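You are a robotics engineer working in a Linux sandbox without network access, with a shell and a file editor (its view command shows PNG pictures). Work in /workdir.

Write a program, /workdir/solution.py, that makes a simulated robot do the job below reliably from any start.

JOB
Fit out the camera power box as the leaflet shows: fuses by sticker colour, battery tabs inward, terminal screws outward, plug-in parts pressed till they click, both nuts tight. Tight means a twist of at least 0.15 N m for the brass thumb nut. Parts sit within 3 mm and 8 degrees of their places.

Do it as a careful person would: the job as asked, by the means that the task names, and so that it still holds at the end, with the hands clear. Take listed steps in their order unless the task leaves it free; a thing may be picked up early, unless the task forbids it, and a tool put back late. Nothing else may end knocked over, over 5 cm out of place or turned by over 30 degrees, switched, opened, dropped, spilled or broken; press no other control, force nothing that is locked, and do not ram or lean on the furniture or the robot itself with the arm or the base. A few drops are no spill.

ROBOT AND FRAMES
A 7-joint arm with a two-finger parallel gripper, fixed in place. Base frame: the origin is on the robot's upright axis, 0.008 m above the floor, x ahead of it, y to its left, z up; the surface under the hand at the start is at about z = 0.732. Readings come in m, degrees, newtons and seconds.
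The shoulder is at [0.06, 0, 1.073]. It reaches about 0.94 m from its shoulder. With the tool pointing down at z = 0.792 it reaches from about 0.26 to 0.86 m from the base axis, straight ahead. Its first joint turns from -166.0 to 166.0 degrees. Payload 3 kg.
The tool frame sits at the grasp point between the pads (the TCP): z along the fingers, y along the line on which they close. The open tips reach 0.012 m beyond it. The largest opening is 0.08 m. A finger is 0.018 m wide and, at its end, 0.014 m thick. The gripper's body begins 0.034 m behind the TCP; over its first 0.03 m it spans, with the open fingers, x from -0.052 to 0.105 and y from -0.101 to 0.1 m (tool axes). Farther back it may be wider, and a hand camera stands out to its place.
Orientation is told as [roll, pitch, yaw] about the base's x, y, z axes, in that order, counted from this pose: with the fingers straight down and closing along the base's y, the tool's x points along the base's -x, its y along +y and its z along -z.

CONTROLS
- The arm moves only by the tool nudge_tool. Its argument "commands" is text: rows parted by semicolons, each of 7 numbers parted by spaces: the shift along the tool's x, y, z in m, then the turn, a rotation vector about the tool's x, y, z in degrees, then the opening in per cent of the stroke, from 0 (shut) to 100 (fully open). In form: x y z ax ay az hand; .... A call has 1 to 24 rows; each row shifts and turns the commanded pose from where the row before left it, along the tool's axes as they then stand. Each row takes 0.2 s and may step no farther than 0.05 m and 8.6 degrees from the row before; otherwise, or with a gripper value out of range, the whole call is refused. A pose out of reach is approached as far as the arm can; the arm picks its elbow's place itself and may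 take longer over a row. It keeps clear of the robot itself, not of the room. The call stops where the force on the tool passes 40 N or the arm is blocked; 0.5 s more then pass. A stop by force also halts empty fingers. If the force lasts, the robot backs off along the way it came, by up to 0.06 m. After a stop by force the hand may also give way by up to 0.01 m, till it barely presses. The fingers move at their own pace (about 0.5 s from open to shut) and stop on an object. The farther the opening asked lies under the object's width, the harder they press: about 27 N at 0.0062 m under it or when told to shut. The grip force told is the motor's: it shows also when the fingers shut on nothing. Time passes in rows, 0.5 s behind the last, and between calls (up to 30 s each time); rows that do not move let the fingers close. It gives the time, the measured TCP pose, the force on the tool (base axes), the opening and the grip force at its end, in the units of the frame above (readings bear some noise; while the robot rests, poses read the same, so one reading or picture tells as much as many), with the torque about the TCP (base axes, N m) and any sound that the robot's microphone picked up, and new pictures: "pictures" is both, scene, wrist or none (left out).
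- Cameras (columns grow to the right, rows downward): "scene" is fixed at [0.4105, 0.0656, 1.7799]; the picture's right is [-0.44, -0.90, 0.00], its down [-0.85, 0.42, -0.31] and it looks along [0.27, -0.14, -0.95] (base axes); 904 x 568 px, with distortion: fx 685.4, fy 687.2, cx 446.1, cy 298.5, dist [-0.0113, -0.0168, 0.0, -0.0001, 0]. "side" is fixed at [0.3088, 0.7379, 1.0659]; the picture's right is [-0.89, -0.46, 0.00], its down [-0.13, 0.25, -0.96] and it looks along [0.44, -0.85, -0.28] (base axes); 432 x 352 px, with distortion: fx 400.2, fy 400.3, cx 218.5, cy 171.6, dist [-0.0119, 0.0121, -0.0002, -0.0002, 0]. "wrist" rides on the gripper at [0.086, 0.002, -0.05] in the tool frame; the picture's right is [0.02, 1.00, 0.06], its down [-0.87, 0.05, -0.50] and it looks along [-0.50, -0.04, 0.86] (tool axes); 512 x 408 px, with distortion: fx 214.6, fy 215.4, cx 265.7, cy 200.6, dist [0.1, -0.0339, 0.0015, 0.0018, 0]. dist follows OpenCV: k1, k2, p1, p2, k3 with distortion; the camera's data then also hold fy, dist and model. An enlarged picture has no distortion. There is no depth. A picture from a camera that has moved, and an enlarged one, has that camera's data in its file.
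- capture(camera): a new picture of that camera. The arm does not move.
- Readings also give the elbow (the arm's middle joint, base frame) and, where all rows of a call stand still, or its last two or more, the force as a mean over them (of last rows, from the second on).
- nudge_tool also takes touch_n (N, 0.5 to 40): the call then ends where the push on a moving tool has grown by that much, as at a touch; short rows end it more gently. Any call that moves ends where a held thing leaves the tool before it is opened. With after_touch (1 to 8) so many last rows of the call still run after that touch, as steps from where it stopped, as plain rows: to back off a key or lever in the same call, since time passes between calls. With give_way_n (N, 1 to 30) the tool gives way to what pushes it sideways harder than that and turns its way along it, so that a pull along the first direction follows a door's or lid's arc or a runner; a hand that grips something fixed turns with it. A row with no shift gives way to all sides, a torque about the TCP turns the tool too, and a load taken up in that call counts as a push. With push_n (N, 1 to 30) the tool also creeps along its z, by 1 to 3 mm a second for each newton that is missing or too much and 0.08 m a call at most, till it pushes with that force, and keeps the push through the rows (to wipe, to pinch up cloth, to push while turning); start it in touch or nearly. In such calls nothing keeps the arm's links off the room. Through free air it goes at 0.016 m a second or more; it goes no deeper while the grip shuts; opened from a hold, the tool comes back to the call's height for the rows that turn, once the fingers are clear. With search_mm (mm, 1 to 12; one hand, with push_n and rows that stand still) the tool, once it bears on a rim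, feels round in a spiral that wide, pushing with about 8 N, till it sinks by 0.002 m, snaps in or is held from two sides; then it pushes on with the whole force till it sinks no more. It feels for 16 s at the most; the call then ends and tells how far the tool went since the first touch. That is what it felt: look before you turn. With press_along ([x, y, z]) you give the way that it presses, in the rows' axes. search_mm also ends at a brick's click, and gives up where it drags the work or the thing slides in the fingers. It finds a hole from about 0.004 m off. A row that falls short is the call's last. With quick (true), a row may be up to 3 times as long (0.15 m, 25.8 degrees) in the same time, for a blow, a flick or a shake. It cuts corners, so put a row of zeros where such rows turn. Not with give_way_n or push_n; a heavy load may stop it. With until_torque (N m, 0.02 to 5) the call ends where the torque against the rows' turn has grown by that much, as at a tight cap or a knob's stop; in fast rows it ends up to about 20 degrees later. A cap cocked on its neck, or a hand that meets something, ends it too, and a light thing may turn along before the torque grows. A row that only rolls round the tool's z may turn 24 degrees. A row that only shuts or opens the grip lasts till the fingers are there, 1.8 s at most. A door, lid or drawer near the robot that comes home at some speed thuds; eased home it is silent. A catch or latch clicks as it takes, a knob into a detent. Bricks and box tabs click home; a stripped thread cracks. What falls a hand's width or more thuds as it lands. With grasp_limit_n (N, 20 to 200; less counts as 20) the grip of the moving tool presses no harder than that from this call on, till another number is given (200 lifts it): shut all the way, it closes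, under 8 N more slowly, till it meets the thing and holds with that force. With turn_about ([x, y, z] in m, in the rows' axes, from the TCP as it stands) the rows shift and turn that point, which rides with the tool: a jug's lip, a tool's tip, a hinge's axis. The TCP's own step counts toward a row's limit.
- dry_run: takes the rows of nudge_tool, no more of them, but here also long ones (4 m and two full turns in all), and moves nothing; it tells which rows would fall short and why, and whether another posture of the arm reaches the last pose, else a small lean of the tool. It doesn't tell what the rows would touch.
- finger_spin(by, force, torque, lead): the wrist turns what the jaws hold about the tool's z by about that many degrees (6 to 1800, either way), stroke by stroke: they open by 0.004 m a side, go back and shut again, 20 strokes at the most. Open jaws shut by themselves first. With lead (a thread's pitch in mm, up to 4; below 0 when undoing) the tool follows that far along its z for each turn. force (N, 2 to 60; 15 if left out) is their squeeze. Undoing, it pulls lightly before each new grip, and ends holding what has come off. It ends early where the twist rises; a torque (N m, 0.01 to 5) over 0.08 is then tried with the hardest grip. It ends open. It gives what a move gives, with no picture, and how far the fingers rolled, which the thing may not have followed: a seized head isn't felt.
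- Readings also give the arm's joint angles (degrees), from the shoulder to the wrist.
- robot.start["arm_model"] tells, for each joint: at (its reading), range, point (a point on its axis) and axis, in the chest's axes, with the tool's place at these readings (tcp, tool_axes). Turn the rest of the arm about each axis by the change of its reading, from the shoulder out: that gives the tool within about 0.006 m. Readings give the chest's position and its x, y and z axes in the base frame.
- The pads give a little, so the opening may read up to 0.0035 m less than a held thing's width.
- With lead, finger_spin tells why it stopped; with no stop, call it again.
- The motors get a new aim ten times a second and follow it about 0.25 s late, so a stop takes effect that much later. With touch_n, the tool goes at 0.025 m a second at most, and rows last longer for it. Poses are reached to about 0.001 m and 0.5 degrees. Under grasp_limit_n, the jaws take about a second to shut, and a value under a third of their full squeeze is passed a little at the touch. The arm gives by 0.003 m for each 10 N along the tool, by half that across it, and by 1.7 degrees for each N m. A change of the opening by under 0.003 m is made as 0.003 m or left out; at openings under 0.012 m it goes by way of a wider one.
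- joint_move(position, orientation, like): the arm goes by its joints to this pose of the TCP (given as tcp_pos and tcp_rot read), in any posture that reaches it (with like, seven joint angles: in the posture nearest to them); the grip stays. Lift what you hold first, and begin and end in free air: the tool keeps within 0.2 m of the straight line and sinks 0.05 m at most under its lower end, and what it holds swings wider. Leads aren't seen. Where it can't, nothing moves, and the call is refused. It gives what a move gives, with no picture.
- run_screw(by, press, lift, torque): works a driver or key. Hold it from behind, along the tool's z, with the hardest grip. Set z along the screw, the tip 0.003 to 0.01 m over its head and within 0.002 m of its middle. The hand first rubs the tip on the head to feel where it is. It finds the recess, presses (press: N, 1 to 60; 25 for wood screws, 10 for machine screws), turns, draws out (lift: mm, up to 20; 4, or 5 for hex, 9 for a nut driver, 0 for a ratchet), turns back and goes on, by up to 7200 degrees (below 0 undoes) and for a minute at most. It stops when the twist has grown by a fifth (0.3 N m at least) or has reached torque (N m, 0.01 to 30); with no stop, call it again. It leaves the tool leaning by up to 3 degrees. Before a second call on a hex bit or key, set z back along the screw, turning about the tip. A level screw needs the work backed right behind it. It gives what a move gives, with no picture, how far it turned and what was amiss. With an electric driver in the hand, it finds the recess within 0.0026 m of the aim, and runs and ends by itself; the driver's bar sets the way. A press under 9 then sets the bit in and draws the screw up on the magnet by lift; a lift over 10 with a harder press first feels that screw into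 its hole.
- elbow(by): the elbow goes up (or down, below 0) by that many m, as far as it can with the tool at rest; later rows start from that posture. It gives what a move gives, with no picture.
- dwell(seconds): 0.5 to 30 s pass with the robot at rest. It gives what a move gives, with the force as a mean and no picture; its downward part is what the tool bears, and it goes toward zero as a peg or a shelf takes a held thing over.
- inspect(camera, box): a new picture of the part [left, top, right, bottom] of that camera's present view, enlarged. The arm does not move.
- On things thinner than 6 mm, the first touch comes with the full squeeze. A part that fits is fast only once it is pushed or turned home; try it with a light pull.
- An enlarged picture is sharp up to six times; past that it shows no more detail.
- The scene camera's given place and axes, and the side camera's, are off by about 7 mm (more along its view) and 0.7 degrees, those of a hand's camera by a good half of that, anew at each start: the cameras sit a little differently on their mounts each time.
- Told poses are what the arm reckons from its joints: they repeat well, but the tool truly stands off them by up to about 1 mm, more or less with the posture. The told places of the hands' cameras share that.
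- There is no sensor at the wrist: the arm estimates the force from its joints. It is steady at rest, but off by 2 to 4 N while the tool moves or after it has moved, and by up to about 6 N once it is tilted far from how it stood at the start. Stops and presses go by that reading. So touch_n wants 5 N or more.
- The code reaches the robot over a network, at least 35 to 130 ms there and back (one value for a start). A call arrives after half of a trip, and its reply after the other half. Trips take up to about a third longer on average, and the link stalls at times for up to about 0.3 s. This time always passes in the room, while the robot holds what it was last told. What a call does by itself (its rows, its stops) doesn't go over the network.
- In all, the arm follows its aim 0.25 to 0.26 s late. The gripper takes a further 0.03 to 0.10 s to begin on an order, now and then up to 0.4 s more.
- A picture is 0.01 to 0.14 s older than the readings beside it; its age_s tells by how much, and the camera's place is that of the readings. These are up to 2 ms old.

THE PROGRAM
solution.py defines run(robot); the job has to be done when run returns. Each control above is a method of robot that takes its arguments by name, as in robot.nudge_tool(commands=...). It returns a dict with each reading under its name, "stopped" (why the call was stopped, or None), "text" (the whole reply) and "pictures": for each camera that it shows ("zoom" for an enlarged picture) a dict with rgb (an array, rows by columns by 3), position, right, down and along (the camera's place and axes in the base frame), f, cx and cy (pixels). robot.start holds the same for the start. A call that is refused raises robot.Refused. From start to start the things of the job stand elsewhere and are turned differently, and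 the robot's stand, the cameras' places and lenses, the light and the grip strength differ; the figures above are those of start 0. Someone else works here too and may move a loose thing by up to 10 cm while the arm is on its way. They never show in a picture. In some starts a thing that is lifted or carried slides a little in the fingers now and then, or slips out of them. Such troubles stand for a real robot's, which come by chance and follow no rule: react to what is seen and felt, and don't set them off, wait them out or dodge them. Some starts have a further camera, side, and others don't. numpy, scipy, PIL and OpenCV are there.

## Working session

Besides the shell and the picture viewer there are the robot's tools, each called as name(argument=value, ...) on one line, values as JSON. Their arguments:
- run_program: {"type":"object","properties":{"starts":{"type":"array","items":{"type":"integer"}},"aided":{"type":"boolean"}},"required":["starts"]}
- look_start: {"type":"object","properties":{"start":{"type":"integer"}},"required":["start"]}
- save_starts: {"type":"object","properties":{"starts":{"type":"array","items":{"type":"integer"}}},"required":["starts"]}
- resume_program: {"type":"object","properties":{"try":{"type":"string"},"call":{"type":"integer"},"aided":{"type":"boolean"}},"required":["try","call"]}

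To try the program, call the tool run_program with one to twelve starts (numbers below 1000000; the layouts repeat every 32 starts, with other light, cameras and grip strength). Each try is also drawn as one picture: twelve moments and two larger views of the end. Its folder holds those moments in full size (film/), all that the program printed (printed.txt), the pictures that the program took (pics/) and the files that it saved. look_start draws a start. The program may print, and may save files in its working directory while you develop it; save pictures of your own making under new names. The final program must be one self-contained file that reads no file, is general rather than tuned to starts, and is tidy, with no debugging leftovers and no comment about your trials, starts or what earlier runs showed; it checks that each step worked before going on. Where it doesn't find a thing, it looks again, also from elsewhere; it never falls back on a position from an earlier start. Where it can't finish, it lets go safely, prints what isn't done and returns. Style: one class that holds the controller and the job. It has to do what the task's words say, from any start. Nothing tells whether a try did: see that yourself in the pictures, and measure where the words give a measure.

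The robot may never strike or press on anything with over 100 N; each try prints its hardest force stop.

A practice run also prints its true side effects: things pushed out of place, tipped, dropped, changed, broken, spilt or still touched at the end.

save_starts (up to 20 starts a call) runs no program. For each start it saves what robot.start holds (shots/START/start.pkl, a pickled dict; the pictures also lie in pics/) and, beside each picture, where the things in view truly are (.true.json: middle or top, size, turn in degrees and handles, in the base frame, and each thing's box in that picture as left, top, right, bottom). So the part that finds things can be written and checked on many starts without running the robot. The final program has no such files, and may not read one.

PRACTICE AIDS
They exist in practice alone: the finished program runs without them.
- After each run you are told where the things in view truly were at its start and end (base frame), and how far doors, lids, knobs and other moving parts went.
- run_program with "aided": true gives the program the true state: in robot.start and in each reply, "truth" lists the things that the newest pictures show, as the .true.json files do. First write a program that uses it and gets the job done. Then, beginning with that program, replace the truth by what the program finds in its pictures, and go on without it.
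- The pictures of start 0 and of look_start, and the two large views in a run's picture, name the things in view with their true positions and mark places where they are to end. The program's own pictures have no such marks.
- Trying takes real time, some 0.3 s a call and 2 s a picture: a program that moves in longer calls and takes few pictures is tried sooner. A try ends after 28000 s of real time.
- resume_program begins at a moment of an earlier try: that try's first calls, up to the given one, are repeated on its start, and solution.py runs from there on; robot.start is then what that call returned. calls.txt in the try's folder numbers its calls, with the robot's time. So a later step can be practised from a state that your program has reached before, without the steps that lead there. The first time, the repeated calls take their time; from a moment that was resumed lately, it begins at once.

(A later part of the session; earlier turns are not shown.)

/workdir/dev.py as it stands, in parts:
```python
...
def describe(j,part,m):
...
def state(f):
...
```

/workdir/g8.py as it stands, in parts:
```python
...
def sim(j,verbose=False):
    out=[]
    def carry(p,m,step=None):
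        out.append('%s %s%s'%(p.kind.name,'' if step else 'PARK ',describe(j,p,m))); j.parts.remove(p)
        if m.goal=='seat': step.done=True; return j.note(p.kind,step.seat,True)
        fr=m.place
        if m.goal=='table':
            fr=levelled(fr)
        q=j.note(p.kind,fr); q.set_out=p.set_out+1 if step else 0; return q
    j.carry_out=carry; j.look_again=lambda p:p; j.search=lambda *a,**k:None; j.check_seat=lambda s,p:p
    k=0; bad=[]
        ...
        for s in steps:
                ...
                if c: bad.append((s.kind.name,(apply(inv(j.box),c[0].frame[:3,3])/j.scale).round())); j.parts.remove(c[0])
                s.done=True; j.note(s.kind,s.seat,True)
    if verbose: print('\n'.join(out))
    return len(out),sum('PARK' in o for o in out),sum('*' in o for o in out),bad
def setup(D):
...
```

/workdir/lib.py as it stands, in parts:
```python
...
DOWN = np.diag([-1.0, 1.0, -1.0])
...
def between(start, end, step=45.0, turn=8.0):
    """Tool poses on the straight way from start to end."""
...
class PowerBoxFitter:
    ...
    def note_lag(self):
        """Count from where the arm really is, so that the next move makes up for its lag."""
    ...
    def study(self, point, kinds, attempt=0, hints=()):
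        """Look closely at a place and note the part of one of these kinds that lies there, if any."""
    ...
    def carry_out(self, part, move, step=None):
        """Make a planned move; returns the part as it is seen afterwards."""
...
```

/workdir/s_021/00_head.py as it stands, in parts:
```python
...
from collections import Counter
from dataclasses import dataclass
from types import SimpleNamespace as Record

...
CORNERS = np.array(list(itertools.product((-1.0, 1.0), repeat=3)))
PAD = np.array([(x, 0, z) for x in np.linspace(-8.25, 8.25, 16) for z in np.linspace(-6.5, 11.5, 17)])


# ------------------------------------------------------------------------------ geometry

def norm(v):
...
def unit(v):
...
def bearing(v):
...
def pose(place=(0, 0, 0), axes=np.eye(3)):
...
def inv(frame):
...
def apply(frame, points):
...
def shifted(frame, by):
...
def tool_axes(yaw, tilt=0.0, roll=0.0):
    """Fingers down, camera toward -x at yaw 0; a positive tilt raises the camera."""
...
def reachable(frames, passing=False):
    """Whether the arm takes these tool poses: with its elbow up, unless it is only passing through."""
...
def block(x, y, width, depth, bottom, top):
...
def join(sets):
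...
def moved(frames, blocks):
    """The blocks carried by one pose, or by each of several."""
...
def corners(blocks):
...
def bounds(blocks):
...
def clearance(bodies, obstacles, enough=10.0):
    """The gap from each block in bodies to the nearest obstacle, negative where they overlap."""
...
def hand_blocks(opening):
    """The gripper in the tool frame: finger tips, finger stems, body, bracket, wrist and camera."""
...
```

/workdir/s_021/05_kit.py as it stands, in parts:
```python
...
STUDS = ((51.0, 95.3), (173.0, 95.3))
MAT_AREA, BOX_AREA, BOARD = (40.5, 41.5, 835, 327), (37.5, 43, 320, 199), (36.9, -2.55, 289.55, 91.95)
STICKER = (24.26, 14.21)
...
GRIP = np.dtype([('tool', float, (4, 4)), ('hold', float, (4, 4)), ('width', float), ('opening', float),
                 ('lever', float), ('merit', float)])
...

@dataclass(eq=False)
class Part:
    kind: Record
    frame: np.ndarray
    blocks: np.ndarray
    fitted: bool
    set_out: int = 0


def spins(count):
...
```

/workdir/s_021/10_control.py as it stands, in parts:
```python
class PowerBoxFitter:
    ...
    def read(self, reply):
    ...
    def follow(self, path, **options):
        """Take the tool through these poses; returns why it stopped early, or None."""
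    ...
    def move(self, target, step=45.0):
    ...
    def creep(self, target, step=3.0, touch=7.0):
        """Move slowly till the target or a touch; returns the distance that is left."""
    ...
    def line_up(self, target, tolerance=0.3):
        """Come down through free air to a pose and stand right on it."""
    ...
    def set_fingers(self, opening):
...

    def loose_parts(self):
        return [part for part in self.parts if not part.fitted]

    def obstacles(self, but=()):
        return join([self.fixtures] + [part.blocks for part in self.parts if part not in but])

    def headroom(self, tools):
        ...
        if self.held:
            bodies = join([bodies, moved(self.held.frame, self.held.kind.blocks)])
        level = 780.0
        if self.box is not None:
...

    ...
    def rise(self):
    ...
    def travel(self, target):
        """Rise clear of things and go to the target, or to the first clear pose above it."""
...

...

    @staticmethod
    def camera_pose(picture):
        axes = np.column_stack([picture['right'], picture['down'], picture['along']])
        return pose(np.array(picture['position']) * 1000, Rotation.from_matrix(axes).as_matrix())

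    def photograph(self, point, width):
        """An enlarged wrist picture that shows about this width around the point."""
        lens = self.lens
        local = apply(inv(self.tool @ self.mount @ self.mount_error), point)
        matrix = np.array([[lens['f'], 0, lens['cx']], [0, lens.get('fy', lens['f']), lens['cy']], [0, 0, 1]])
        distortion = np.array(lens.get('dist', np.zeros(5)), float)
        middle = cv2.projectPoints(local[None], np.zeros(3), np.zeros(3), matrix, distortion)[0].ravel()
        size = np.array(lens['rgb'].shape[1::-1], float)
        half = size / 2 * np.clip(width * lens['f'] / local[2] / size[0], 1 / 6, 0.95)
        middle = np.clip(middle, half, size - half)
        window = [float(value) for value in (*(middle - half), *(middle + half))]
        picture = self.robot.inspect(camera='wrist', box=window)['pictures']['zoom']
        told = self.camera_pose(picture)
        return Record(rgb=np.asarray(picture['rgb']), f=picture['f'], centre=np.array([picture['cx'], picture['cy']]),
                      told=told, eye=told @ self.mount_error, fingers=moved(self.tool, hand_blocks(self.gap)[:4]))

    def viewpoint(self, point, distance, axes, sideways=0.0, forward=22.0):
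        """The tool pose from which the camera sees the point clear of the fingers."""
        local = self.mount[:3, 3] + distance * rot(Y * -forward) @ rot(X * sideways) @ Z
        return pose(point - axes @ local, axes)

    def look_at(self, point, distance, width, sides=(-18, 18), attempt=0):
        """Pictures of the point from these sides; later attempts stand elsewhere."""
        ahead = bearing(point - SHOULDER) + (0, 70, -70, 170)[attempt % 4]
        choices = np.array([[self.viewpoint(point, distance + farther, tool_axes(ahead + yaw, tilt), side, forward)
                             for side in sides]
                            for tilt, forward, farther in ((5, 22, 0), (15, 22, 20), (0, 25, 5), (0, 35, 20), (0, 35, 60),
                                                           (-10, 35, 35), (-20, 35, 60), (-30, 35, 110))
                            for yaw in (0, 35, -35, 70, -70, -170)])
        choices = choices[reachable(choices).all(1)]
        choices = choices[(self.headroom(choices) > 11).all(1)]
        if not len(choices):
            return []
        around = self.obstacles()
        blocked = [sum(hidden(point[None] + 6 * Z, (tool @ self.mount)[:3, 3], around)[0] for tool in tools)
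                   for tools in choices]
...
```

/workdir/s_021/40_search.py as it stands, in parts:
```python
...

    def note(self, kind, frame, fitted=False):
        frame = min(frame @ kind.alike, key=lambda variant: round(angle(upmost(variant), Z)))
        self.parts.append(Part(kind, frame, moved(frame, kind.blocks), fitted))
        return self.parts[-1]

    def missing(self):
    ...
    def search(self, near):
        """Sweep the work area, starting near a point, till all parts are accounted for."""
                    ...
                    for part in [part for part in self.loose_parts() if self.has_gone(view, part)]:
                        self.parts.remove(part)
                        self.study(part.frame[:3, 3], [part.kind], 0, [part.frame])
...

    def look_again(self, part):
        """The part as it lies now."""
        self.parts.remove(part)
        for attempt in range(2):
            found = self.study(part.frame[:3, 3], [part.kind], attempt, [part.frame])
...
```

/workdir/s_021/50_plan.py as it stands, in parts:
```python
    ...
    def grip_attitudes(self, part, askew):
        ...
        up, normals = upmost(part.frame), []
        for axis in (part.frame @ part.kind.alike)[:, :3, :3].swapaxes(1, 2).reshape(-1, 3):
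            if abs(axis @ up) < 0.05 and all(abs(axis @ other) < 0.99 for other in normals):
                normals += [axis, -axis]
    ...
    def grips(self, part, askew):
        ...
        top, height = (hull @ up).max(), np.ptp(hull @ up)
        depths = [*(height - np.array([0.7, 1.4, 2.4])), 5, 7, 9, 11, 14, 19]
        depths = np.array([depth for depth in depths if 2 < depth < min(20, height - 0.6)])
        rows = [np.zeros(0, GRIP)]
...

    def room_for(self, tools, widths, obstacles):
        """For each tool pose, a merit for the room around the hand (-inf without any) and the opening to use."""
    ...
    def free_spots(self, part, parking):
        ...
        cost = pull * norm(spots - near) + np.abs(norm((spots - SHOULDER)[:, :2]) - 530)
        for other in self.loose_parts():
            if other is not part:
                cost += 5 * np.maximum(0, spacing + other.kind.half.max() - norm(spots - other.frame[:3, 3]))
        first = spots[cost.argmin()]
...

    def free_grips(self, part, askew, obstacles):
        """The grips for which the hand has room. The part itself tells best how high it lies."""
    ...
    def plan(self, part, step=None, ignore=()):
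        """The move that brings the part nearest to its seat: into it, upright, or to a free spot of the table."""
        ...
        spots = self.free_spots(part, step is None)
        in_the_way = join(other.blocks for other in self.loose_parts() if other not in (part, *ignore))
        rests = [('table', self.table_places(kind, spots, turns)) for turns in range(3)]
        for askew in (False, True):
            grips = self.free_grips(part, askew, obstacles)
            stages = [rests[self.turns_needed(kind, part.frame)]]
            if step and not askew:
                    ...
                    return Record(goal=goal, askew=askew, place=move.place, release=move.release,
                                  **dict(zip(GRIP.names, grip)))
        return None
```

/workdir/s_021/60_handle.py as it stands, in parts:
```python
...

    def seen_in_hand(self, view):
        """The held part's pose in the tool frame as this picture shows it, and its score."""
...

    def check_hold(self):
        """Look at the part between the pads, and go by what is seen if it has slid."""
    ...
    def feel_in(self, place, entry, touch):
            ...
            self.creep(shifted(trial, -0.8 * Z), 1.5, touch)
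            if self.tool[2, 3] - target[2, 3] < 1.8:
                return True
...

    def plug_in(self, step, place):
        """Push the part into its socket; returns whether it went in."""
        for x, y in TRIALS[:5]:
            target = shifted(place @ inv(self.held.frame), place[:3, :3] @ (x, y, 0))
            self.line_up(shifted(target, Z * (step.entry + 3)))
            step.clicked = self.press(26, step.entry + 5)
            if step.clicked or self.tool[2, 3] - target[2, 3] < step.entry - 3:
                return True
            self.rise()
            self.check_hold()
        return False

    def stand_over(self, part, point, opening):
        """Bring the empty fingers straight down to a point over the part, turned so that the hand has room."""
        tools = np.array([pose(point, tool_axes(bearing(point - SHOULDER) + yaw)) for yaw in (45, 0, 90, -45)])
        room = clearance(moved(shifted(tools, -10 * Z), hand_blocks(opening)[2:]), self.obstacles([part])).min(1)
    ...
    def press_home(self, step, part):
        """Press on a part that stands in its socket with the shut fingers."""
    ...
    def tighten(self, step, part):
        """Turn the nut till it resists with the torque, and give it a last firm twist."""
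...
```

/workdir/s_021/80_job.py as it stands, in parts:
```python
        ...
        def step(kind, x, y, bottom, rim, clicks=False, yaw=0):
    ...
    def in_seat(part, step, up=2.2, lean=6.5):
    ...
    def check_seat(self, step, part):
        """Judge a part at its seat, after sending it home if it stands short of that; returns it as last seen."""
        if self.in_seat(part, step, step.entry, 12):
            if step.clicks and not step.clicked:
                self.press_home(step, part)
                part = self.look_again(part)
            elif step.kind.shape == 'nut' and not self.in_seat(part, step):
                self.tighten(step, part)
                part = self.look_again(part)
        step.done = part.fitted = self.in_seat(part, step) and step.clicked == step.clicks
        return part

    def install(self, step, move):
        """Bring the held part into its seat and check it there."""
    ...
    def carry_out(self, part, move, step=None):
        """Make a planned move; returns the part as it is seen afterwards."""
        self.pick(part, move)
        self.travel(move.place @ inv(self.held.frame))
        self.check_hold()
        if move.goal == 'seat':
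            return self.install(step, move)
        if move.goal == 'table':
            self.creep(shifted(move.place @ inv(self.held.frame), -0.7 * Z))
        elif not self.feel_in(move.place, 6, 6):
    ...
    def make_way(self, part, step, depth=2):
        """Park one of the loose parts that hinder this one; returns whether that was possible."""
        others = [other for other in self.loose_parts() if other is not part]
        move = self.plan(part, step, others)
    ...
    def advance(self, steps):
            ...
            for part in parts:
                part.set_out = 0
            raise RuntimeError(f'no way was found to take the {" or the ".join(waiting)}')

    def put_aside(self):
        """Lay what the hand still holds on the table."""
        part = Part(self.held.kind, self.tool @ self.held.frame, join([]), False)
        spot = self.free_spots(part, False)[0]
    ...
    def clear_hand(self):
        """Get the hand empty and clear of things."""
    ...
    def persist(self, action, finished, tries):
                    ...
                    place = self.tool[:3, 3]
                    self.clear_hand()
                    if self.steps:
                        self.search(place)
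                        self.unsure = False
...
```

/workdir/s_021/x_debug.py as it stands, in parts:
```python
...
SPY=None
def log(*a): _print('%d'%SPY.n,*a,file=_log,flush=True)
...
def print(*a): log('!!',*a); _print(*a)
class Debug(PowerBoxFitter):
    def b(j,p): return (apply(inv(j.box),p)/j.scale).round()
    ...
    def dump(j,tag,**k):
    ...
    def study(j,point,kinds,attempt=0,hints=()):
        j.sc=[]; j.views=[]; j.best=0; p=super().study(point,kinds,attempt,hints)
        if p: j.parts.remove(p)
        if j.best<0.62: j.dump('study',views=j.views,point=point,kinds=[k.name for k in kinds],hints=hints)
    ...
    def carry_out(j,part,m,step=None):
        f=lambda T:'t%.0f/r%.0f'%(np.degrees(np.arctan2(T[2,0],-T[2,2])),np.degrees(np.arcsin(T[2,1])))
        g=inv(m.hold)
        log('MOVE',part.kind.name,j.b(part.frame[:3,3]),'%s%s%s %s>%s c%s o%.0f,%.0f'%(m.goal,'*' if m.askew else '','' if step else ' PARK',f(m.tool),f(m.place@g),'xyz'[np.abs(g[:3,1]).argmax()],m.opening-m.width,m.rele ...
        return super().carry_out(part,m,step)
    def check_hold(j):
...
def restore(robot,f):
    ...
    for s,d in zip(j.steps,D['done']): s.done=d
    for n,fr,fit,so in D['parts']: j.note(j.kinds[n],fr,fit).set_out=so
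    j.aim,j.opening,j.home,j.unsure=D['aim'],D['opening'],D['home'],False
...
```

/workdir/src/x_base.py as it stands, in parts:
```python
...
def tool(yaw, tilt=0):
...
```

```bash
cd /workdir && cat > ed.py <<'E'
import re
def sub(f,a,b,n=1):
    p='/workdir/s/'+f; s=open(p).read()
    assert s.count(a)>=1,(f,a)
    assert n==0 or s.count(a)==n,(f,a,s.count(a))
    open(p,'w').write(s.replace(a,b))
def method(f,name,new):
    p='/workdir/s/'+f; s=open(p).read()
    m=re.search(r'(    @staticmethod\n)?    def %s\(.*?\n(?=\n    def |\n    @static|\n    # ---|\n*\Z)'%name,s,re.S); assert m,name
    s=s[:m.start()]+new.lstrip('\n')+s[m.end()+(0 if new else 1):]
    open(p,'w').write(s)
E
python - <<'E'
from ed import *
sub('00_head.py','from dataclasses import dataclass\n','')
sub('05_kit.py','''@dataclass(eq=False)
class Part:
    kind: Record
    frame: np.ndarray
    blocks: np.ndarray
    fitted: bool
    set_out: int = 0
''','''def without(parts, others):
    return [part for part in parts if all(part is not other for other in others)]
''')
sub('05_kit.py','(40.5, 41.5, 835, 327)','(39.5, 41.7, 837.4, 326.6)')
sub('10_control.py','''    def loose_parts(self):
        return [part for part in self.parts if not part.fitted]
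''','''    def loose_parts(self, but=()):
        return [part for part in without(self.parts, but) if not part.fitted]
''')
sub('10_control.py','[part.blocks for part in self.parts if part not in but]','[part.blocks for part in without(self.parts, but)]')
sub('10_control.py','''            bodies = join([bodies, moved(self.held.frame, self.held.kind.blocks)])
''','''            slid = shifted(self.held.frame, 6 * Z)
            bodies = join([bodies, *moved(np.array([self.held.frame, slid]), self.held.kind.blocks)])
''')
sub('40_search.py','''        self.parts.append(Part(kind, frame, moved(frame, kind.blocks), fitted))
        return self.parts[-1]
''','''        self.parts.append(Record(kind=kind, frame=frame, blocks=moved(frame, kind.blocks), fitted=False, set_out=0))
        return self.parts[-1]

    def forget(self, part):
        self.parts = without(self.parts, [part])
''')
sub('40_search.py','def note(self, kind, frame, fitted=False):','def note(self, kind, frame):')
sub('40_search.py','self.parts.remove(part)','self.forget(part)',2)
sub('40_search.py','''    def look_again(self, part):''','''    def look_again(self, part, attempts=(0, 1)):''')
sub('40_search.py','for attempt in range(2):','for attempt in attempts:')
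sub('50_plan.py','''        for axis in (part.frame @ part.kind.alike)[:, :3, :3].swapaxes(1, 2).reshape(-1, 3):
''','''        pairs = 2 if part.kind.shape == 'fuse' else 3
        for axis in (part.frame @ part.kind.alike)[:, :3, :pairs].swapaxes(1, 2).reshape(-1, 3):
''')
sub('50_plan.py','''5, 7, 9, 11, 14, 19]
        depths = np.array([depth for depth in depths if 2 < depth < min(20, height - 0.6)])''','''5, 6, 7, 9, 11, 14, 19]
        depths = np.array([depth for depth in depths if 2 < depth < min(20, height - 0.6 + 30 * norm(up[:2]))])''')
method('50_plan.py','room_for','''
    def mishaps_at(self, tools):
        """How often something has gone wrong near each of these tool poses."""
        return sum(((norm((tools - mishap)[:, :3, 3]) < 20) & (np.abs(tools - mishap)[:, :3, :3].max((1, 2), initial=0) < 0.3)
                    for mishap in self.mishaps), np.zeros(len(tools), int))

    def room_for(self, tools, widths, obstacles):
        """For each tool pose, a merit for the room around the hand (-inf without any) and the opening to use."""
        hands = np.repeat(join([hand_blocks(3.4), hand_blocks(8.4)[:4], hand_blocks(13)[:4]])[None], len(tools), 0)
        hands[:, :, 1, 3] += np.sign(hands[:, :, 1, 3]) * widths[:, None] / 2
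        spare = clearance(moved(tools, hands), obstacles, 6.0) - (MARGINS + 2 * MARGINS[:4])
        roomy = (spare[:, 9:13] > 0).all(1) * (1 + (spare[:, 13:] > 0).all(1))
        mishaps = self.mishaps_at(tools)
        merit = 0.11 * roomy + 0.1 * spare[:, :2].min(1, initial=2) + 0.05 * spare[:, 2:7].min(1, initial=3)
        merit += 0.05 * np.minimum(spare[:, 8], 3) - 0.5 * mishaps
        opening = widths + np.array([3.6, 5.0, 8.5])[np.minimum(roomy, 2 - mishaps % 2)]
        return np.where((spare[:, :9] > 0).all(1), merit, -np.inf), np.minimum(opening, 80)
''')
sub('00_head.py','''np.linspace(-6.5, 11.5, 17)])
''','''np.linspace(-6.5, 11.5, 17)])

# The least gap that a plan leaves round each of the hand's blocks.
MARGINS = (0.5, 0.5, 1, 1, 1, 2, 1.2, 4, 1)
''')
sub('50_plan.py','''        for other in self.loose_parts():
            if other is not part:
                cost +=''','''        for other in self.loose_parts([part]):
            cost +=''')
method('50_plan.py','free_grips','''
    @staticmethod
    def under(part, obstacles):
        """The obstacles with the ground no higher than the part, which tells best how high it lies."""
        obstacles, ground = obstacles.copy(), obstacles[:, :2, 4].min(1) > 40
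        obstacles[ground, 2, 3] += np.clip(clearance(part.blocks, obstacles[ground]).min(), -2, 0)
        return obstacles

    def free_grips(self, part, askew, obstacles):
        """The grips for which the hand has room."""
        grips = self.grips(part, askew)
        for batch in np.array_split(grips, len(grips) // 2000 + 1):
            room, batch['opening'] = self.room_for(batch['tool'], batch['width'], obstacles)
            room[clearance(moved(batch['tool'], hand_blocks(0)[4:]), part.blocks).min(1, initial=9) < 1] = -np.inf
            batch['merit'] += room
        return grips[(grips['merit'] > -np.inf) & (self.mishaps_at(grips['tool']) < 2)]

    def plan_push(self, part, obstacles):
        """A straight push with the shut fingers that slides a hemmed-in part into the open, or None."""
        middle, hand, lengths = part.frame[:3, 3], hand_blocks(1), np.arange(0, 61, 3.0)[:, None]
        hull = apply(part.frame, part.kind.hull) - middle
        foot = middle + Z * hull[:, 2].min()
        raised = obstacles[bounds(obstacles)[1][2] > foot[2] + 2.5]
        heights = [height for height in (1.3, 4, 7, 10, 12) if height < np.ptp(hull[:, 2]) - 2]
        yaw, side, height = np.array(list(itertools.product((0, 90, 180, 270), (0, -3, 3, -6, 6), heights))).T[..., None]
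        pushes = []
        for way in spins(24) @ X:
            room = clearance(moved(shifted(part.frame, lengths * way), part.kind.blocks), raised, 24.0).min(1)
            borne = clearance(moved(pose(foot + (lengths + 8) * way), block(0, 0, 1, 1, 0, 1)), obstacles)[:, 0] < 2.5
            gain = (room - room[0] - 0.05 * lengths[:, 0]) * np.cumprod(borne & (room > min(room[0], 0) - 1.5))
            if gain.max() > 3:
                behind = (hull @ way).min() - 2 - np.where(yaw % 180, 14.5, 8.75)
                tools = pose(foot + behind * way + side * np.cross(Z, way) + height * Z, tool_axes(bearing(way) + yaw))
                path = shifted(tools[:, None], lengths[:gain.argmax() + 2] * way)
                spare = (clearance(moved(path, hand), raised, 6.0) - MARGINS).min((1, 2))
                mishaps = self.mishaps_at(tools)
                merit = np.minimum(spare, 3) + 0.3 * (gain.max() - np.abs(side) - height)[:, 0] - 5 * mishaps
                for i in np.flatnonzero((spare > 0) & (mishaps < 2) & reachable(path).all(1)):
                    place = shifted(part.frame, (lengths[gain.argmax()] + 1) * way)
                    pushes.append(Record(goal='push', askew=False, tool=tools[i], place=place, hold=inv(path[i, -1]) @ place,
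                                         opening=1.0, merit=merit[i]))
        return max(pushes, key=lambda push: push.merit, default=None)
''')
sub('50_plan.py','''for other in self.loose_parts() if other not in (part, *ignore))''','''for other in self.loose_parts([part, *ignore]))''')
sub('50_plan.py','''self.free_grips(part, askew, obstacles)
''','''self.free_grips(part, askew, self.under(part, obstacles))
''')
sub('50_plan.py','''                                  **dict(zip(GRIP.names, grip)))
''','''                                  **dict(zip(GRIP.names, grip)))
            push = None if askew or kind.large else self.plan_push(part, self.under(part, obstacles))
            if push:
                return push
''')
method('60_handle.py','seen_in_hand','')
method('60_handle.py','check_hold','''
    def push(self, part, move):
        """Slide the part along with the shut fingers; returns it as it should now lie."""
        self.reach_down(part, move, 0.4)
        self.mishaps.append(move.tool)
        self.creep(move.place @ inv(move.hold))
        self.forget(part)
        part = self.note(part.kind, self.tool @ move.hold)
        self.rise()
        return part
''')
method('60_handle.py','pick','''
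    def reach_down(self, part, move, tolerance):
        """Bring the fingers down beside the part."""
        closing = move.tool[:3, 1]
        upward = unit(Z - closing * closing[2])
        depth = corners(part.blocks)[:, 2].max() - corners(moved(move.tool, hand_blocks(move.opening)[:2]))[:, 2].min()
        self.rise()
        self.opening = move.opening
        self.line_up(shifted(move.tool, upward * (depth + 3)), tolerance)
        if self.creep(move.tool) > 1.5 and self.creep(move.tool) > 1.5:
            self.mishaps.append(move.tool)
            raise RuntimeError(f'the fingers did not get down beside the {part.kind.name}')

    def pick(self, part, move):
        self.reach_down(part, move, 0.08 * (move.opening - move.width))
        short = (inv(self.tool) @ move.tool)[:3, 3] * (1, 0, 1)
        self.set_fingers(0)
        width = np.ptp(part.kind.hull @ move.hold[1, :3])
        if self.gap < 2 or not move.askew and abs(self.gap + 1 - width) > 2.5:
            self.mishaps.append(move.tool)
            raise RuntimeError(f'the fingers did not take the {part.kind.name}')
        self.forget(part)
        self.held = Record(kind=part.kind, frame=shifted(move.hold, short))
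        self.move(shifted(self.aim, 6 * Z), 3)
''')
sub('60_handle.py','target[2, 3] < 1.8:','target[2, 3] < np.clip(entry - 4, 1.8, 8):')
method('60_handle.py','plug_in','''
    def plug_in(self, step, place):
        """Feel for the socket and push the part in; returns whether it went in."""
        target = place @ inv(self.held.frame)
        for reach in (3, 5):
            self.line_up(shifted(target, Z * (step.entry + 7)))
            self.sounds = ''
            self.creep(target, 2, 6)
            if 'snap' not in self.sounds:
                self.follow([self.aim] * 4, push_n=28, search_mm=reach, press_along=(-self.aim[2, :3]).tolist())
            step.clicked, offset = 'snap' in self.sounds, (self.tool - target)[:3, 3]
            if step.clicked or offset[2] < step.entry - 2 and norm(offset[:2]) < 2:
                return True
        return False
''')
sub('80_job.py','''        self.pick(part, move)
        self.travel(move.place @ inv(self.held.frame))
        self.check_hold()
        if move.goal == 'seat':
            return self.install(step, move)
        if move.goal == 'table':
''','''        if move.goal == 'push':
            return self.look_again(self.push(part, move))
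        self.pick(part, move)
        if move.goal == 'seat':
            return self.install(step, move)
        if move.goal == 'table':
            self.travel(move.place @ inv(self.held.frame))
''')
sub('80_job.py','''        if self.in_seat(part, step, step.entry, 12):
            if step.clicks and not step.clicked:
                self.press_home(step, part)
                part = self.look_again(part)
            elif step.kind.shape == 'nut' and not self.in_seat(part, step):
                self.tighten(step, part)
                part = self.look_again(part)
''','''        if self.in_seat(part, step, step.entry, 12):
            if step.clicks and not step.clicked:
                self.press_home(step, part)
                part = self.look_again(part)
            elif step.kind.shape == 'nut' and not self.in_seat(part, step):
                self.tighten(step, part)
        if not self.in_seat(part, step):
            part = self.look_again(part, (1, 2))
''')
sub('80_job.py','others = [other for other in self.loose_parts() if other is not part]','others = self.loose_parts([part])')
sub('80_job.py','part = Part(self.held.kind, self.tool @ self.held.frame, join([]), False)','part = Record(kind=self.held.kind, frame=self.tool @ self.held.frame)')
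sub('80_job.py','''                part.set_out = 0
''','''                part.set_out = 0
            self.mishaps = []
''')
sub('80_job.py','''        self.clear_hand()
        self.travel(self.home)
''','''        for action in (self.clear_hand, self.clear_hand, lambda: self.travel(self.home)):
            try:
                action()
            except (RuntimeError, self.robot.Refused) as trouble:
                print(f'While withdrawing: {trouble}')
''')
# debug
p='/workdir/s/x_debug.py'; s=open(p).read()
s=s.replace('j.parts.remove(p)','j.forget(p)').replace("j.note(j.kinds[n],fr,fit).set_out=so","j.note(j.kinds[n],fr).__dict__.update(set_out=so,fitted=fit)")
s=re.sub(r'    def check_hold.*?(?=    def feel_in)','''    def reach_down(j,part,m,tol):
        try: super().reach_down(part,m,tol)
        except RuntimeError: log('  short',(j.tool-m.tool)[:3,3]@j.box[:3,:3],j.force); j.dump('short',move=m); raise
    def pick(j,part,m):
        try: super().pick(part,m)
        except RuntimeError: log('  gap %.1f for %.1f'%(j.gap,m.width)); raise
    def plug_in(j,step,place):
        n=SPY.n; T=place@inv(j.held.frame); r=super().plug_in(step,place); log('  plug_in',r,step.clicked,'calls',SPY.n-n,(j.tool-T)[:3,3]@j.box[:3,:3],j.force); return r
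''',s,flags=re.S)
s=s.replace("m.opening-m.width,m.release-m.width","m.opening-getattr(m,'width',0),getattr(m,'release',0)-getattr(m,'width',0)")
open(p,'w').write(s)
for p in ('dev.py','g8.py'):
    s=open(p).read().replace("j.note(j.kinds[n],fr,fit).set_out=so","j.note(j.kinds[n],fr).__dict__.update(set_out=so,fitted=fit)").replace('j.parts.remove(','j.forget(')
    s=s.replace("    g=inv(m.hold)\n","    g=inv(m.hold)\n    if m.goal=='push': return 'push %s %.1f'%((m.place-part.frame)[:3,3]@j.box[:3,:2],m.merit)\n")
    s=s.replace("return j.note(p.kind,step.seat,True)","q=j.note(p.kind,step.seat); q.fitted=True; return q").replace("j.note(s.kind,s.seat,True)","j.note(s.kind,s.seat).fitted=True").replace("q.set_out=p.set_out+1 if step else 0","q.set_out=p.set_out+1 if step and m.goal!='push' else 0").replace("sum('*' in o for o in out),","sum('*' in o for o in out),[o for o in out if 'push' in o],")
    open(p,'w').write(s)
E
./mk; cat > i1.py <<'E'
from dev import *
j,D=state('runs/021_start4/0746_state.pkl')
p=[p for p in j.loose_parts() if p.kind.shape=='fuse'][0]
st=[s for s in j.steps if s.kind is p.kind and not s.done][0]
t=time.time(); print(describe(j,p,j.plan(p,st)),time.time()-t)
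j.plan_push=lambda *a:None;  print(describe(j,p,j.plan(p,st)))
E
python i1.py; timeout 570 python g8.py
```

```text
1644 solution.py
push [  0.27 -10.  ] 2.9 0.1998131275177002
NONE
== start 0 shoulder [ -34. -596.  318.] (34, 0, 1, ['red fuse push [  1.15 -18.96] 3.8'], []) 12s
== start 1 shoulder [ 122. -636.  301.] (37, 0, 1, ['purple fuse push [ -0.19 -16.  ] 3.9'], []) 13s
== start 11 shoulder [ -70. -543.  314.] (31, 0, 1, [], []) 12s
== start 12 shoulder [ -96. -587.  308.] (30, 0, 0, [], []) 10s
== start 13 shoulder [ -26. -628.  304.] (39, 0, 1, ['orange fuse push [  1.96 -39.95] 4.9'], []) 15s
== start 3 shoulder [-168. -601.  317.] (38, 0, 2, ['purple fuse push [  0.27 -10.  ] 0.8'], [('purple fuse', array([-146.,   -9.,  -12.]))]) 20s
== start 4 shoulder [  45. -663.  307.] (37, 0, 2, ['orange fuse push [  0.26 -10.  ] 2.8'], [('orange fuse', array([-143.,   -1.,  -12.]))]) 19s
== start 5 shoulder [ -18. -656.  304.] (36, 0, 1, [], [('purple fuse', array([-394.,   10.,  -22.]))]) 20s
== start 6 shoulder [  -5. -582.  308.] (40, 0, 1, [], []) 14s
== start 7 shoulder [-115. -565.  306.] (34, 0, 0, [], []) 11s
== start 8 shoulder [ -62. -603.  307.] (35, 0, 1, [], []) 13s
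== start 9 shoulder [ -43. -663.  315.] (34, 0, 0, [], []) 10s
```

```bash
cd /workdir && cat > s/x_t.py <<'E'
def run(robot):
    j=restore(robot,'/workdir/runs/021_start8/0310_state.pkl')
    for p in j.loose_parts(): log(p.kind.name,j.b(p.frame[:3,3]))
    def drag(p,d,n,off=(0,0),yaw=0,op=1.):
        top=corners(p.blocks)[:,2].max(); c=p.frame[:3,3]; B=j.box[:3,:3]
        j.rise(); j.opening=op
        T=pose(np.r_[c[:2],top+12]+B@(*off,0),tool_axes(yaw)); j.line_up(shifted(T,3*Z))
        j.creep(shifted(T,-2*Z),1.5,5); log(' touch',(j.tool-T)[:3,3],j.force)
        j.follow(between(j.aim,shifted(j.aim,B@(*d,0)),3),push_n=n); log(' end',(j.tool-T)[:3,3]@B,j.force,(j.aim-j.tool)[:3,3])
        j.follow([shifted(j.aim,10*Z)]); log(' lag',(j.aim-j.tool)[:3,3]); j.note_lag()
        j.rise(); j.forget(p); log(' DRAG',p.kind.name,d,n,off)
        q=j.study(c+B@(*d,0)/2,[p.kind],0,[shifted(p.frame,B@(*d,0))]); return q
    def near(name,x,y): return min((p for p in j.loose_parts() if p.kind.shape==name),key=lambda p:norm(p.frame[:2,3]-(x,y)))
    try:
        p=j.look_again(near('fuse',704,245))
        p=drag(p,(0,25),5,(0,5),90); p=drag(p,(25,0),4,(0,8)); p=drag(p,(0,25),8,(10,0))
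        p=j.carry_out(p,j.plan(p))
        p=drag(p,(0,-25),5); p=drag(p,(25,0),5,(0,8))
        p=j.look_again(near('terminal',559,124))
        p=drag(p,(0,-15),5)
    except Exception: log(traceback.format_exc())
E
./mk s/x_t.py
```

```text
1665 solution.py
```

resume_program(try="021_start8", call=310)

```text
start 8: the program ran to its end; ended at 898 s after 95 calls; force stops 1, the hardest at 40 N; side effects: none; picture: runs/023_start8/film.png
truly, at the start (base frame, m): stand-by battery middle [0.763, -0.338, 0.778], turned -134.0 degrees; battery strap middle [0.689, -0.361, 0.764], turned 105.0 degrees; orange fuse middle [0.675, 0.242, 0.764], turned 92.0 degrees; terminal block middle [0.546, 0.207, 0.76], turned 60.0 degrees; purple fuse middle [0.655, 0.336, 0.755], turned -28.0 degrees; terminal block middle [0.509, 0.349, 0.75], turned 81.0 degrees; red fuse middle [0.677, 0.173, 0.762], turned 91.0 degrees; terminal block middle [0.559, 0.124, 0.76], turned 64.0 degrees; red fuse middle [0.664, 0.106, 0.755], turned 134.0 degrees; terminal block middle [0.564, 0.33, 0.76], turned -77.0 degrees; orange fuse middle [0.704, 0.245, 0.755], turned -180.0 degrees; terminal block middle [0.624, 0.295, 0.76], turned -65.0 degrees; purple fuse middle [0.697, 0.329, 0.755], turned -138.0 degrees; terminal block middle [0.629, 0.151, 0.76], turned 91.0 degrees; relay middle [0.619, -0.282, 0.766], turned -64.0 degrees; supply module middle [0.811, 0.211, 0.767], turned 4.0 degrees
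truly, at the end (base frame, m): stand-by battery middle [0.766, -0.14, 0.782], turned -87.0 degrees; battery strap middle [0.767, -0.14, 0.812], turned 93.0 degrees; orange fuse middle [0.675, 0.242, 0.764], turned 93.0 degrees; terminal block middle [0.546, 0.207, 0.76], turned 60.0 degrees; purple fuse middle [0.655, 0.336, 0.755], turned -28.0 degrees; terminal block middle [0.509, 0.349, 0.75], turned 81.0 degrees; red fuse middle [0.677, 0.173, 0.762], turned 91.0 degrees; terminal block middle [0.549, 0.124, 0.76], turned 63.0 degrees; red fuse middle [0.664, 0.106, 0.755], turned 134.0 degrees; terminal block middle [0.564, 0.33, 0.76], turned -77.0 degrees; orange fuse middle [0.477, -0.371, 0.745], turned -97.0 degrees; terminal block middle [0.624, 0.295, 0.76], turned -65.0 degrees; purple fuse middle [0.697, 0.329, 0.755], turned -138.0 degrees; terminal block middle [0.629, 0.151, 0.76], turned 91.0 degrees; relay middle [0.671, -0.184, 0.78], turned -87.0 degrees; supply module middle [0.758, 0.02, 0.771], turned -87.0 degrees
```

```bash
cd /workdir && cut -c1-200 runs/023_start8/log.txt
```

```text
310 terminal [-185.  -24.   -7.]
310 terminal [-160.  -95.   -6.]
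310 red fuse [-205.   22.   -1.]
310 red fuse [-136.    7.  -12.]
310 orange fuse [-275.   55.  -12.]
310 orange fuse [-275.   23.    1.]
310 terminal [-328.  -29.   -7.]
310 terminal [-367.  -88.   -6.]
310 terminal [-385. -138.  -16.]
310 terminal [-243. -104.   -7.]
310 purple fuse [-362.   52.  -12.]
310 purple fuse [-371.    5.  -12.]
314   study [-275.   55.  -12.] orange fuse 0.82 up [-0.0, 1.0, -0.0] moved [ 0.2 -0.2  0.1] 0
320  touch [ 0.4 -0.6  0.5] [-1.1  0.6  0.6]
321  end [ 0.6 24.8  0.1] [-3.9 -1.3  5.2] [0.6 0.  0.4]
322  lag [1.  0.3 2.8]
323  DRAG orange fuse (0, 25) 5 (0, 5)
327   study [-275.   68.  -12.] orange fuse 0.80 up [-0.0, 1.0, 0.0] moved [-0.1 -5.   0.4] 0
333  touch [-0.2 -0.2 -0.2] [ 0.1 -1.   2.7]
334  end [24.1 -0.4 -0.3] [-1.   4.8  4.4] [ 0.4 -0.9 -1.7]
335  lag [0.6 0.6 1.6]
336  DRAG orange fuse (25, 0) 4 (0, 8)
340   study [-263.   75.  -11.] orange fuse 0.82 up [0.0, 1.0, 0.0] moved [-3.1 -1.4 -0.3] 2
346  touch [0.4 0.1 0. ] [ 0.4 -0.8  1.8]
347  end [ 0.1 25.3 -0.2] [-4.2 -0.1  4.2] [0.2 0.1 0.2]
348  lag [0.4 0.8 3.8]
349  DRAG orange fuse (0, 25) 8 (10, 0)
353   study [-253.   86.  -11.] orange fuse 0.79 up [-0.0, 1.0, 0.0] moved [ 0.2 -2.  -0.3] 0
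353 MOVE orange fuse [-253.   97.  -12.] table PARK t-0/r-0>t0/r-0 cx o8,8 [ 300. -180.  -21.] t=820
368   study [ 300. -180.  -21.] orange fuse 0.75 up [-0.01, 1.0, 0.07] moved [0.5 0.  0.3] 4
374     >> stopped in row 4: the force on the tool passed its limit at 40 N (the readings are from after the stop); the commanded pose is now the measured one
374  touch [ 0.4  0.5 -0.5] [-0.2  0.8  0.4]
375  end [ -0.  -23.3  -0.9] [2.4 0.8 5.1] [-1.3  0.4  0.4]
376  lag [ 0.  -0.4  3.3]
377  DRAG orange fuse (0, -25) 5 (0, 0)
381   study [ 301. -193.  -21.] orange fuse 0.76 up [0.0, 1.0, 0.07] moved [-1.1  0.9  0. ] 1
384  touch [ 0.4 -0.1 -0.7] [-0.3 -0.3  2.1]
385  end [25.5  0.8 -0.7] [1.1 1.8 5.4] [-0.8  0.4 -1.3]
386  lag [ 0.4 -0.6  1.6]
387  DRAG orange fuse (25, 0) 5 (0, 8)
391   study [ 312. -204.  -21.] orange fuse 0.72 up [-0.0, 1.0, 0.0] moved [ 0.7  0.5 -0.5] 4
395   study [-160.  -95.   -6.] terminal 0.93 up [-0.0, 1.0, -0.0] moved [-0.2  0.2 -0.4] 0
398  touch [ 0.1 -0.1  0.4] [-1.5 -0.7 -0.2]
399  end [ -0.3 -13.    0.4] [3.  1.1 5.4] [-1.9 -0.5  0. ]
400  lag [ 0.2 -0.1  3. ]
401  DRAG terminal (0, -15) 5 (0, 0)
405   study [-160. -102.   -7.] terminal 0.88 up [0.0, 1.0, 0.0] moved [-0.1  4.6  0.2] 0
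```

```bash
cd /workdir && python - <<'E'
from ed import *
method('50_plan.py','plan_push','''
    def plan_drag(self, part, obstacles):
        """A straight drag under the shut finger tips that brings a hemmed-in part into the open, or None."""
        hull, hand, lengths = apply(part.frame, part.kind.hull), hand_blocks(1), np.arange(0, 61, 3.0)[:, None]
        foot, crown = (np.append(part.frame[:2, 3], height) for height in (hull[:, 2].min(), hull[:, 2].max() - 1))
        raised = obstacles[bounds(obstacles)[1][2] > foot[2] + 2.5]
        offsets = pose(list(itertools.product((0, -4, 4, -8, 8), (0, -7, 7, -14, 14), [-12])))
        tools = (pose(crown, spins(24) @ DOWN)[:, None] @ offsets).reshape(-1, 4, 4)
        tools = tools[reachable(tools) & (clearance(moved(tools, hand), raised) > MARGINS).all(1)]
        merit = -0.2 * norm(tools[:, :2, 3] - crown[:2]) - 5 * self.mishaps_at(tools)
        drags = []
        for way in spins(24) @ X if len(tools) else ():
            room = clearance(moved(shifted(part.frame, lengths * way), part.kind.blocks), raised, 26.0).min(1)
            borne = clearance(moved(pose(foot + (lengths + 8) * way), block(0, 0, 1, 1, 0, 1)), obstacles)[:, 0] < 2.5
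            gain = (room - room[0] - 0.05 * lengths[:, 0]) * np.cumprod(borne & (room > min(room[0], 1) - 1))
            if gain.max() > 3:
                paths = shifted(tools[:, None], lengths[:gain.argmax() + 1] * way)
                spare = (clearance(moved(paths, hand), raised, 8.0) - MARGINS).min((1, 2))
                merits = np.where((spare > 0) & reachable(paths[:, -1]), merit + spare + 0.3 * gain.max(), -np.inf)
                tool, end = paths[merits.argmax(), [0, -1]]
                hold = inv(tool) @ part.frame
                drags.append(Record(goal='drag', askew=False, tool=tool, hold=hold, place=end @ hold, opening=1.0,
                                    merit=merits.max()))
        return max((drag for drag in drags if drag.merit > -5), key=lambda drag: drag.merit, default=None)
''')
sub('50_plan.py','''            push = None if askew or kind.large else self.plan_push(part, self.under(part, obstacles))
            if push:
                return push
''','''            drag = None if askew or kind.large else self.plan_drag(part, self.under(part, obstacles))
            if drag:
                return drag
''')
method('60_handle.py','push','''
    def drag(self, part, move):
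        """Slide the part along under the finger tips; returns it as it should now lie."""
        self.rise()
        self.opening = move.opening
        self.line_up(shifted(move.tool, 3 * Z), 0.5)
        self.mishaps.append(move.tool)
        end = shifted(self.aim, (move.place - part.frame)[:3, 3])
        self.follow([*[self.aim] * 3, *between(self.aim, end, 3.1)], push_n=5)
        self.forget(part)
        part = self.note(part.kind, shifted(part.frame, (self.tool - move.tool)[:3, 3] * (1, 1, 0)))
        self.move(shifted(self.aim, 8 * Z), 4)
        return part
''')
method('60_handle.py','reach_down','')
sub('60_handle.py','''        self.reach_down(part, move, 0.08 * (move.opening - move.width))
''','''        closing = move.tool[:3, 1]
        upward = unit(Z - closing * closing[2])
        depth = corners(part.blocks)[:, 2].max() - corners(moved(move.tool, hand_blocks(move.opening)[:2]))[:, 2].min()
        self.rise()
        self.opening = move.opening
        self.line_up(shifted(move.tool, upward * (depth + 3)), 0.08 * (move.opening - move.width))
        if all(self.creep(move.tool) > 1.5 for _ in range(2)):
            self.mishaps.append(move.tool)
            raise RuntimeError(f'the fingers did not get round the {part.kind.name}')
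''')
sub('80_job.py','''        if move.goal == 'push':
            return self.look_again(self.push(part, move))''','''        if move.goal == 'drag':
            return self.look_again(self.drag(part, move))''')
p='/workdir/s/x_debug.py'; s=open(p).read()
s=re.sub(r'    def reach_down.*?(?=    def plug_in)','''    def pick(j,part,m):
        try: super().pick(part,m)
        except RuntimeError: log('  gap %.1f for %.1f'%(j.gap,m.width),'short',(j.tool-m.tool)[:3,3]@j.box[:3,:3],j.force); j.dump('short',move=m); raise
''',s,flags=re.S)
open(p,'w').write(s)
for p in ('dev.py','g8.py'):
    s=open(p).read().replace("'push","'drag"); open(p,'w').write(s)
E
./mk; python i1.py; timeout 570 python g8.py
```

```text
1638 solution.py
drag [ -6.28 -26.26] 6.4 0.19984722137451172
drag [ -6.28 -26.26] 6.4
== start 0 shoulder [ -34. -596.  318.] (35, 0, 1, ['purple fuse drag [-32.94  -2.  ] 11.2', 'red fuse drag [  9.93 -15.01] 7.9'], []) 11s
== start 1 shoulder [ 122. -636.  301.] (37, 0, 1, ['purple fuse drag [-46.51 -11.86] 7.1'], []) 13s
== start 11 shoulder [ -70. -543.  314.] (31, 0, 0, ['red fuse drag [ 6.42 59.66] 5.9'], []) 10s
== start 12 shoulder [ -96. -587.  308.] (30, 0, 0, [], []) 10s
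== start 13 shoulder [ -26. -628.  304.] (39, 0, 1, ['orange fuse drag [  1.91 -38.95] 6.3'], []) 17s
== start 3 shoulder [-168. -601.  317.] (40, 0, 3, ['purple fuse drag [-5.75 -1.71] 3.5', 'purple fuse drag [ -8.58 -15.83] 5.5'], []) 16s
== start 4 shoulder [  45. -663.  307.] (39, 0, 2, ['purple fuse drag [-12.9  -23.72] 5.8', 'orange fuse drag [ -6.32 -26.25] 6.4'], []) 13s
== start 5 shoulder [ -18. -656.  304.] (37, 0, 1, ['purple fuse drag [-21.79  15.95] 9.9'], []) 14s
== start 6 shoulder [  -5. -582.  308.] (41, 0, 0, ['red fuse drag [  3.39 -32.82] 6.1'], []) 13s
== start 7 shoulder [-115. -565.  306.] (34, 0, 0, [], []) 11s
== start 8 shoulder [ -62. -603.  307.] (36, 0, 1, ['red fuse drag [ -9.19 -28.56] 4.7'], []) 12s
== start 9 shoulder [ -43. -663.  315.] (34, 0, 0, [], []) 11s
```

```bash
cd /workdir && python - <<'E'
from ed import *
method('60_handle.py','drag','''
    def drag(self, part, move):
        """Slide the part along under the finger tips; returns it as it is seen afterwards."""
        self.rise()
        self.opening = move.opening
        self.line_up(shifted(move.tool, 3 * Z), 0.5)
        end = shifted(self.aim, (move.place - part.frame)[:3, 3])
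        self.follow([*[self.aim] * 3, *between(self.aim, end, 3.1)], push_n=5)
        self.forget(part)
        dragged = self.note(part.kind, shifted(part.frame, (self.tool - move.tool)[:3, 3] * (1, 1, 0)))
        self.move(shifted(self.aim, 8 * Z), 4)
        dragged = self.look_again(dragged)
        if norm((dragged.frame - part.frame)[:3, 3]) < 2:
            self.mishaps.append(move.tool)
            raise RuntimeError(f'the {part.kind.name} did not follow the fingers')
        return dragged
''')
E
./mk
```

```text
1641 solution.py
```

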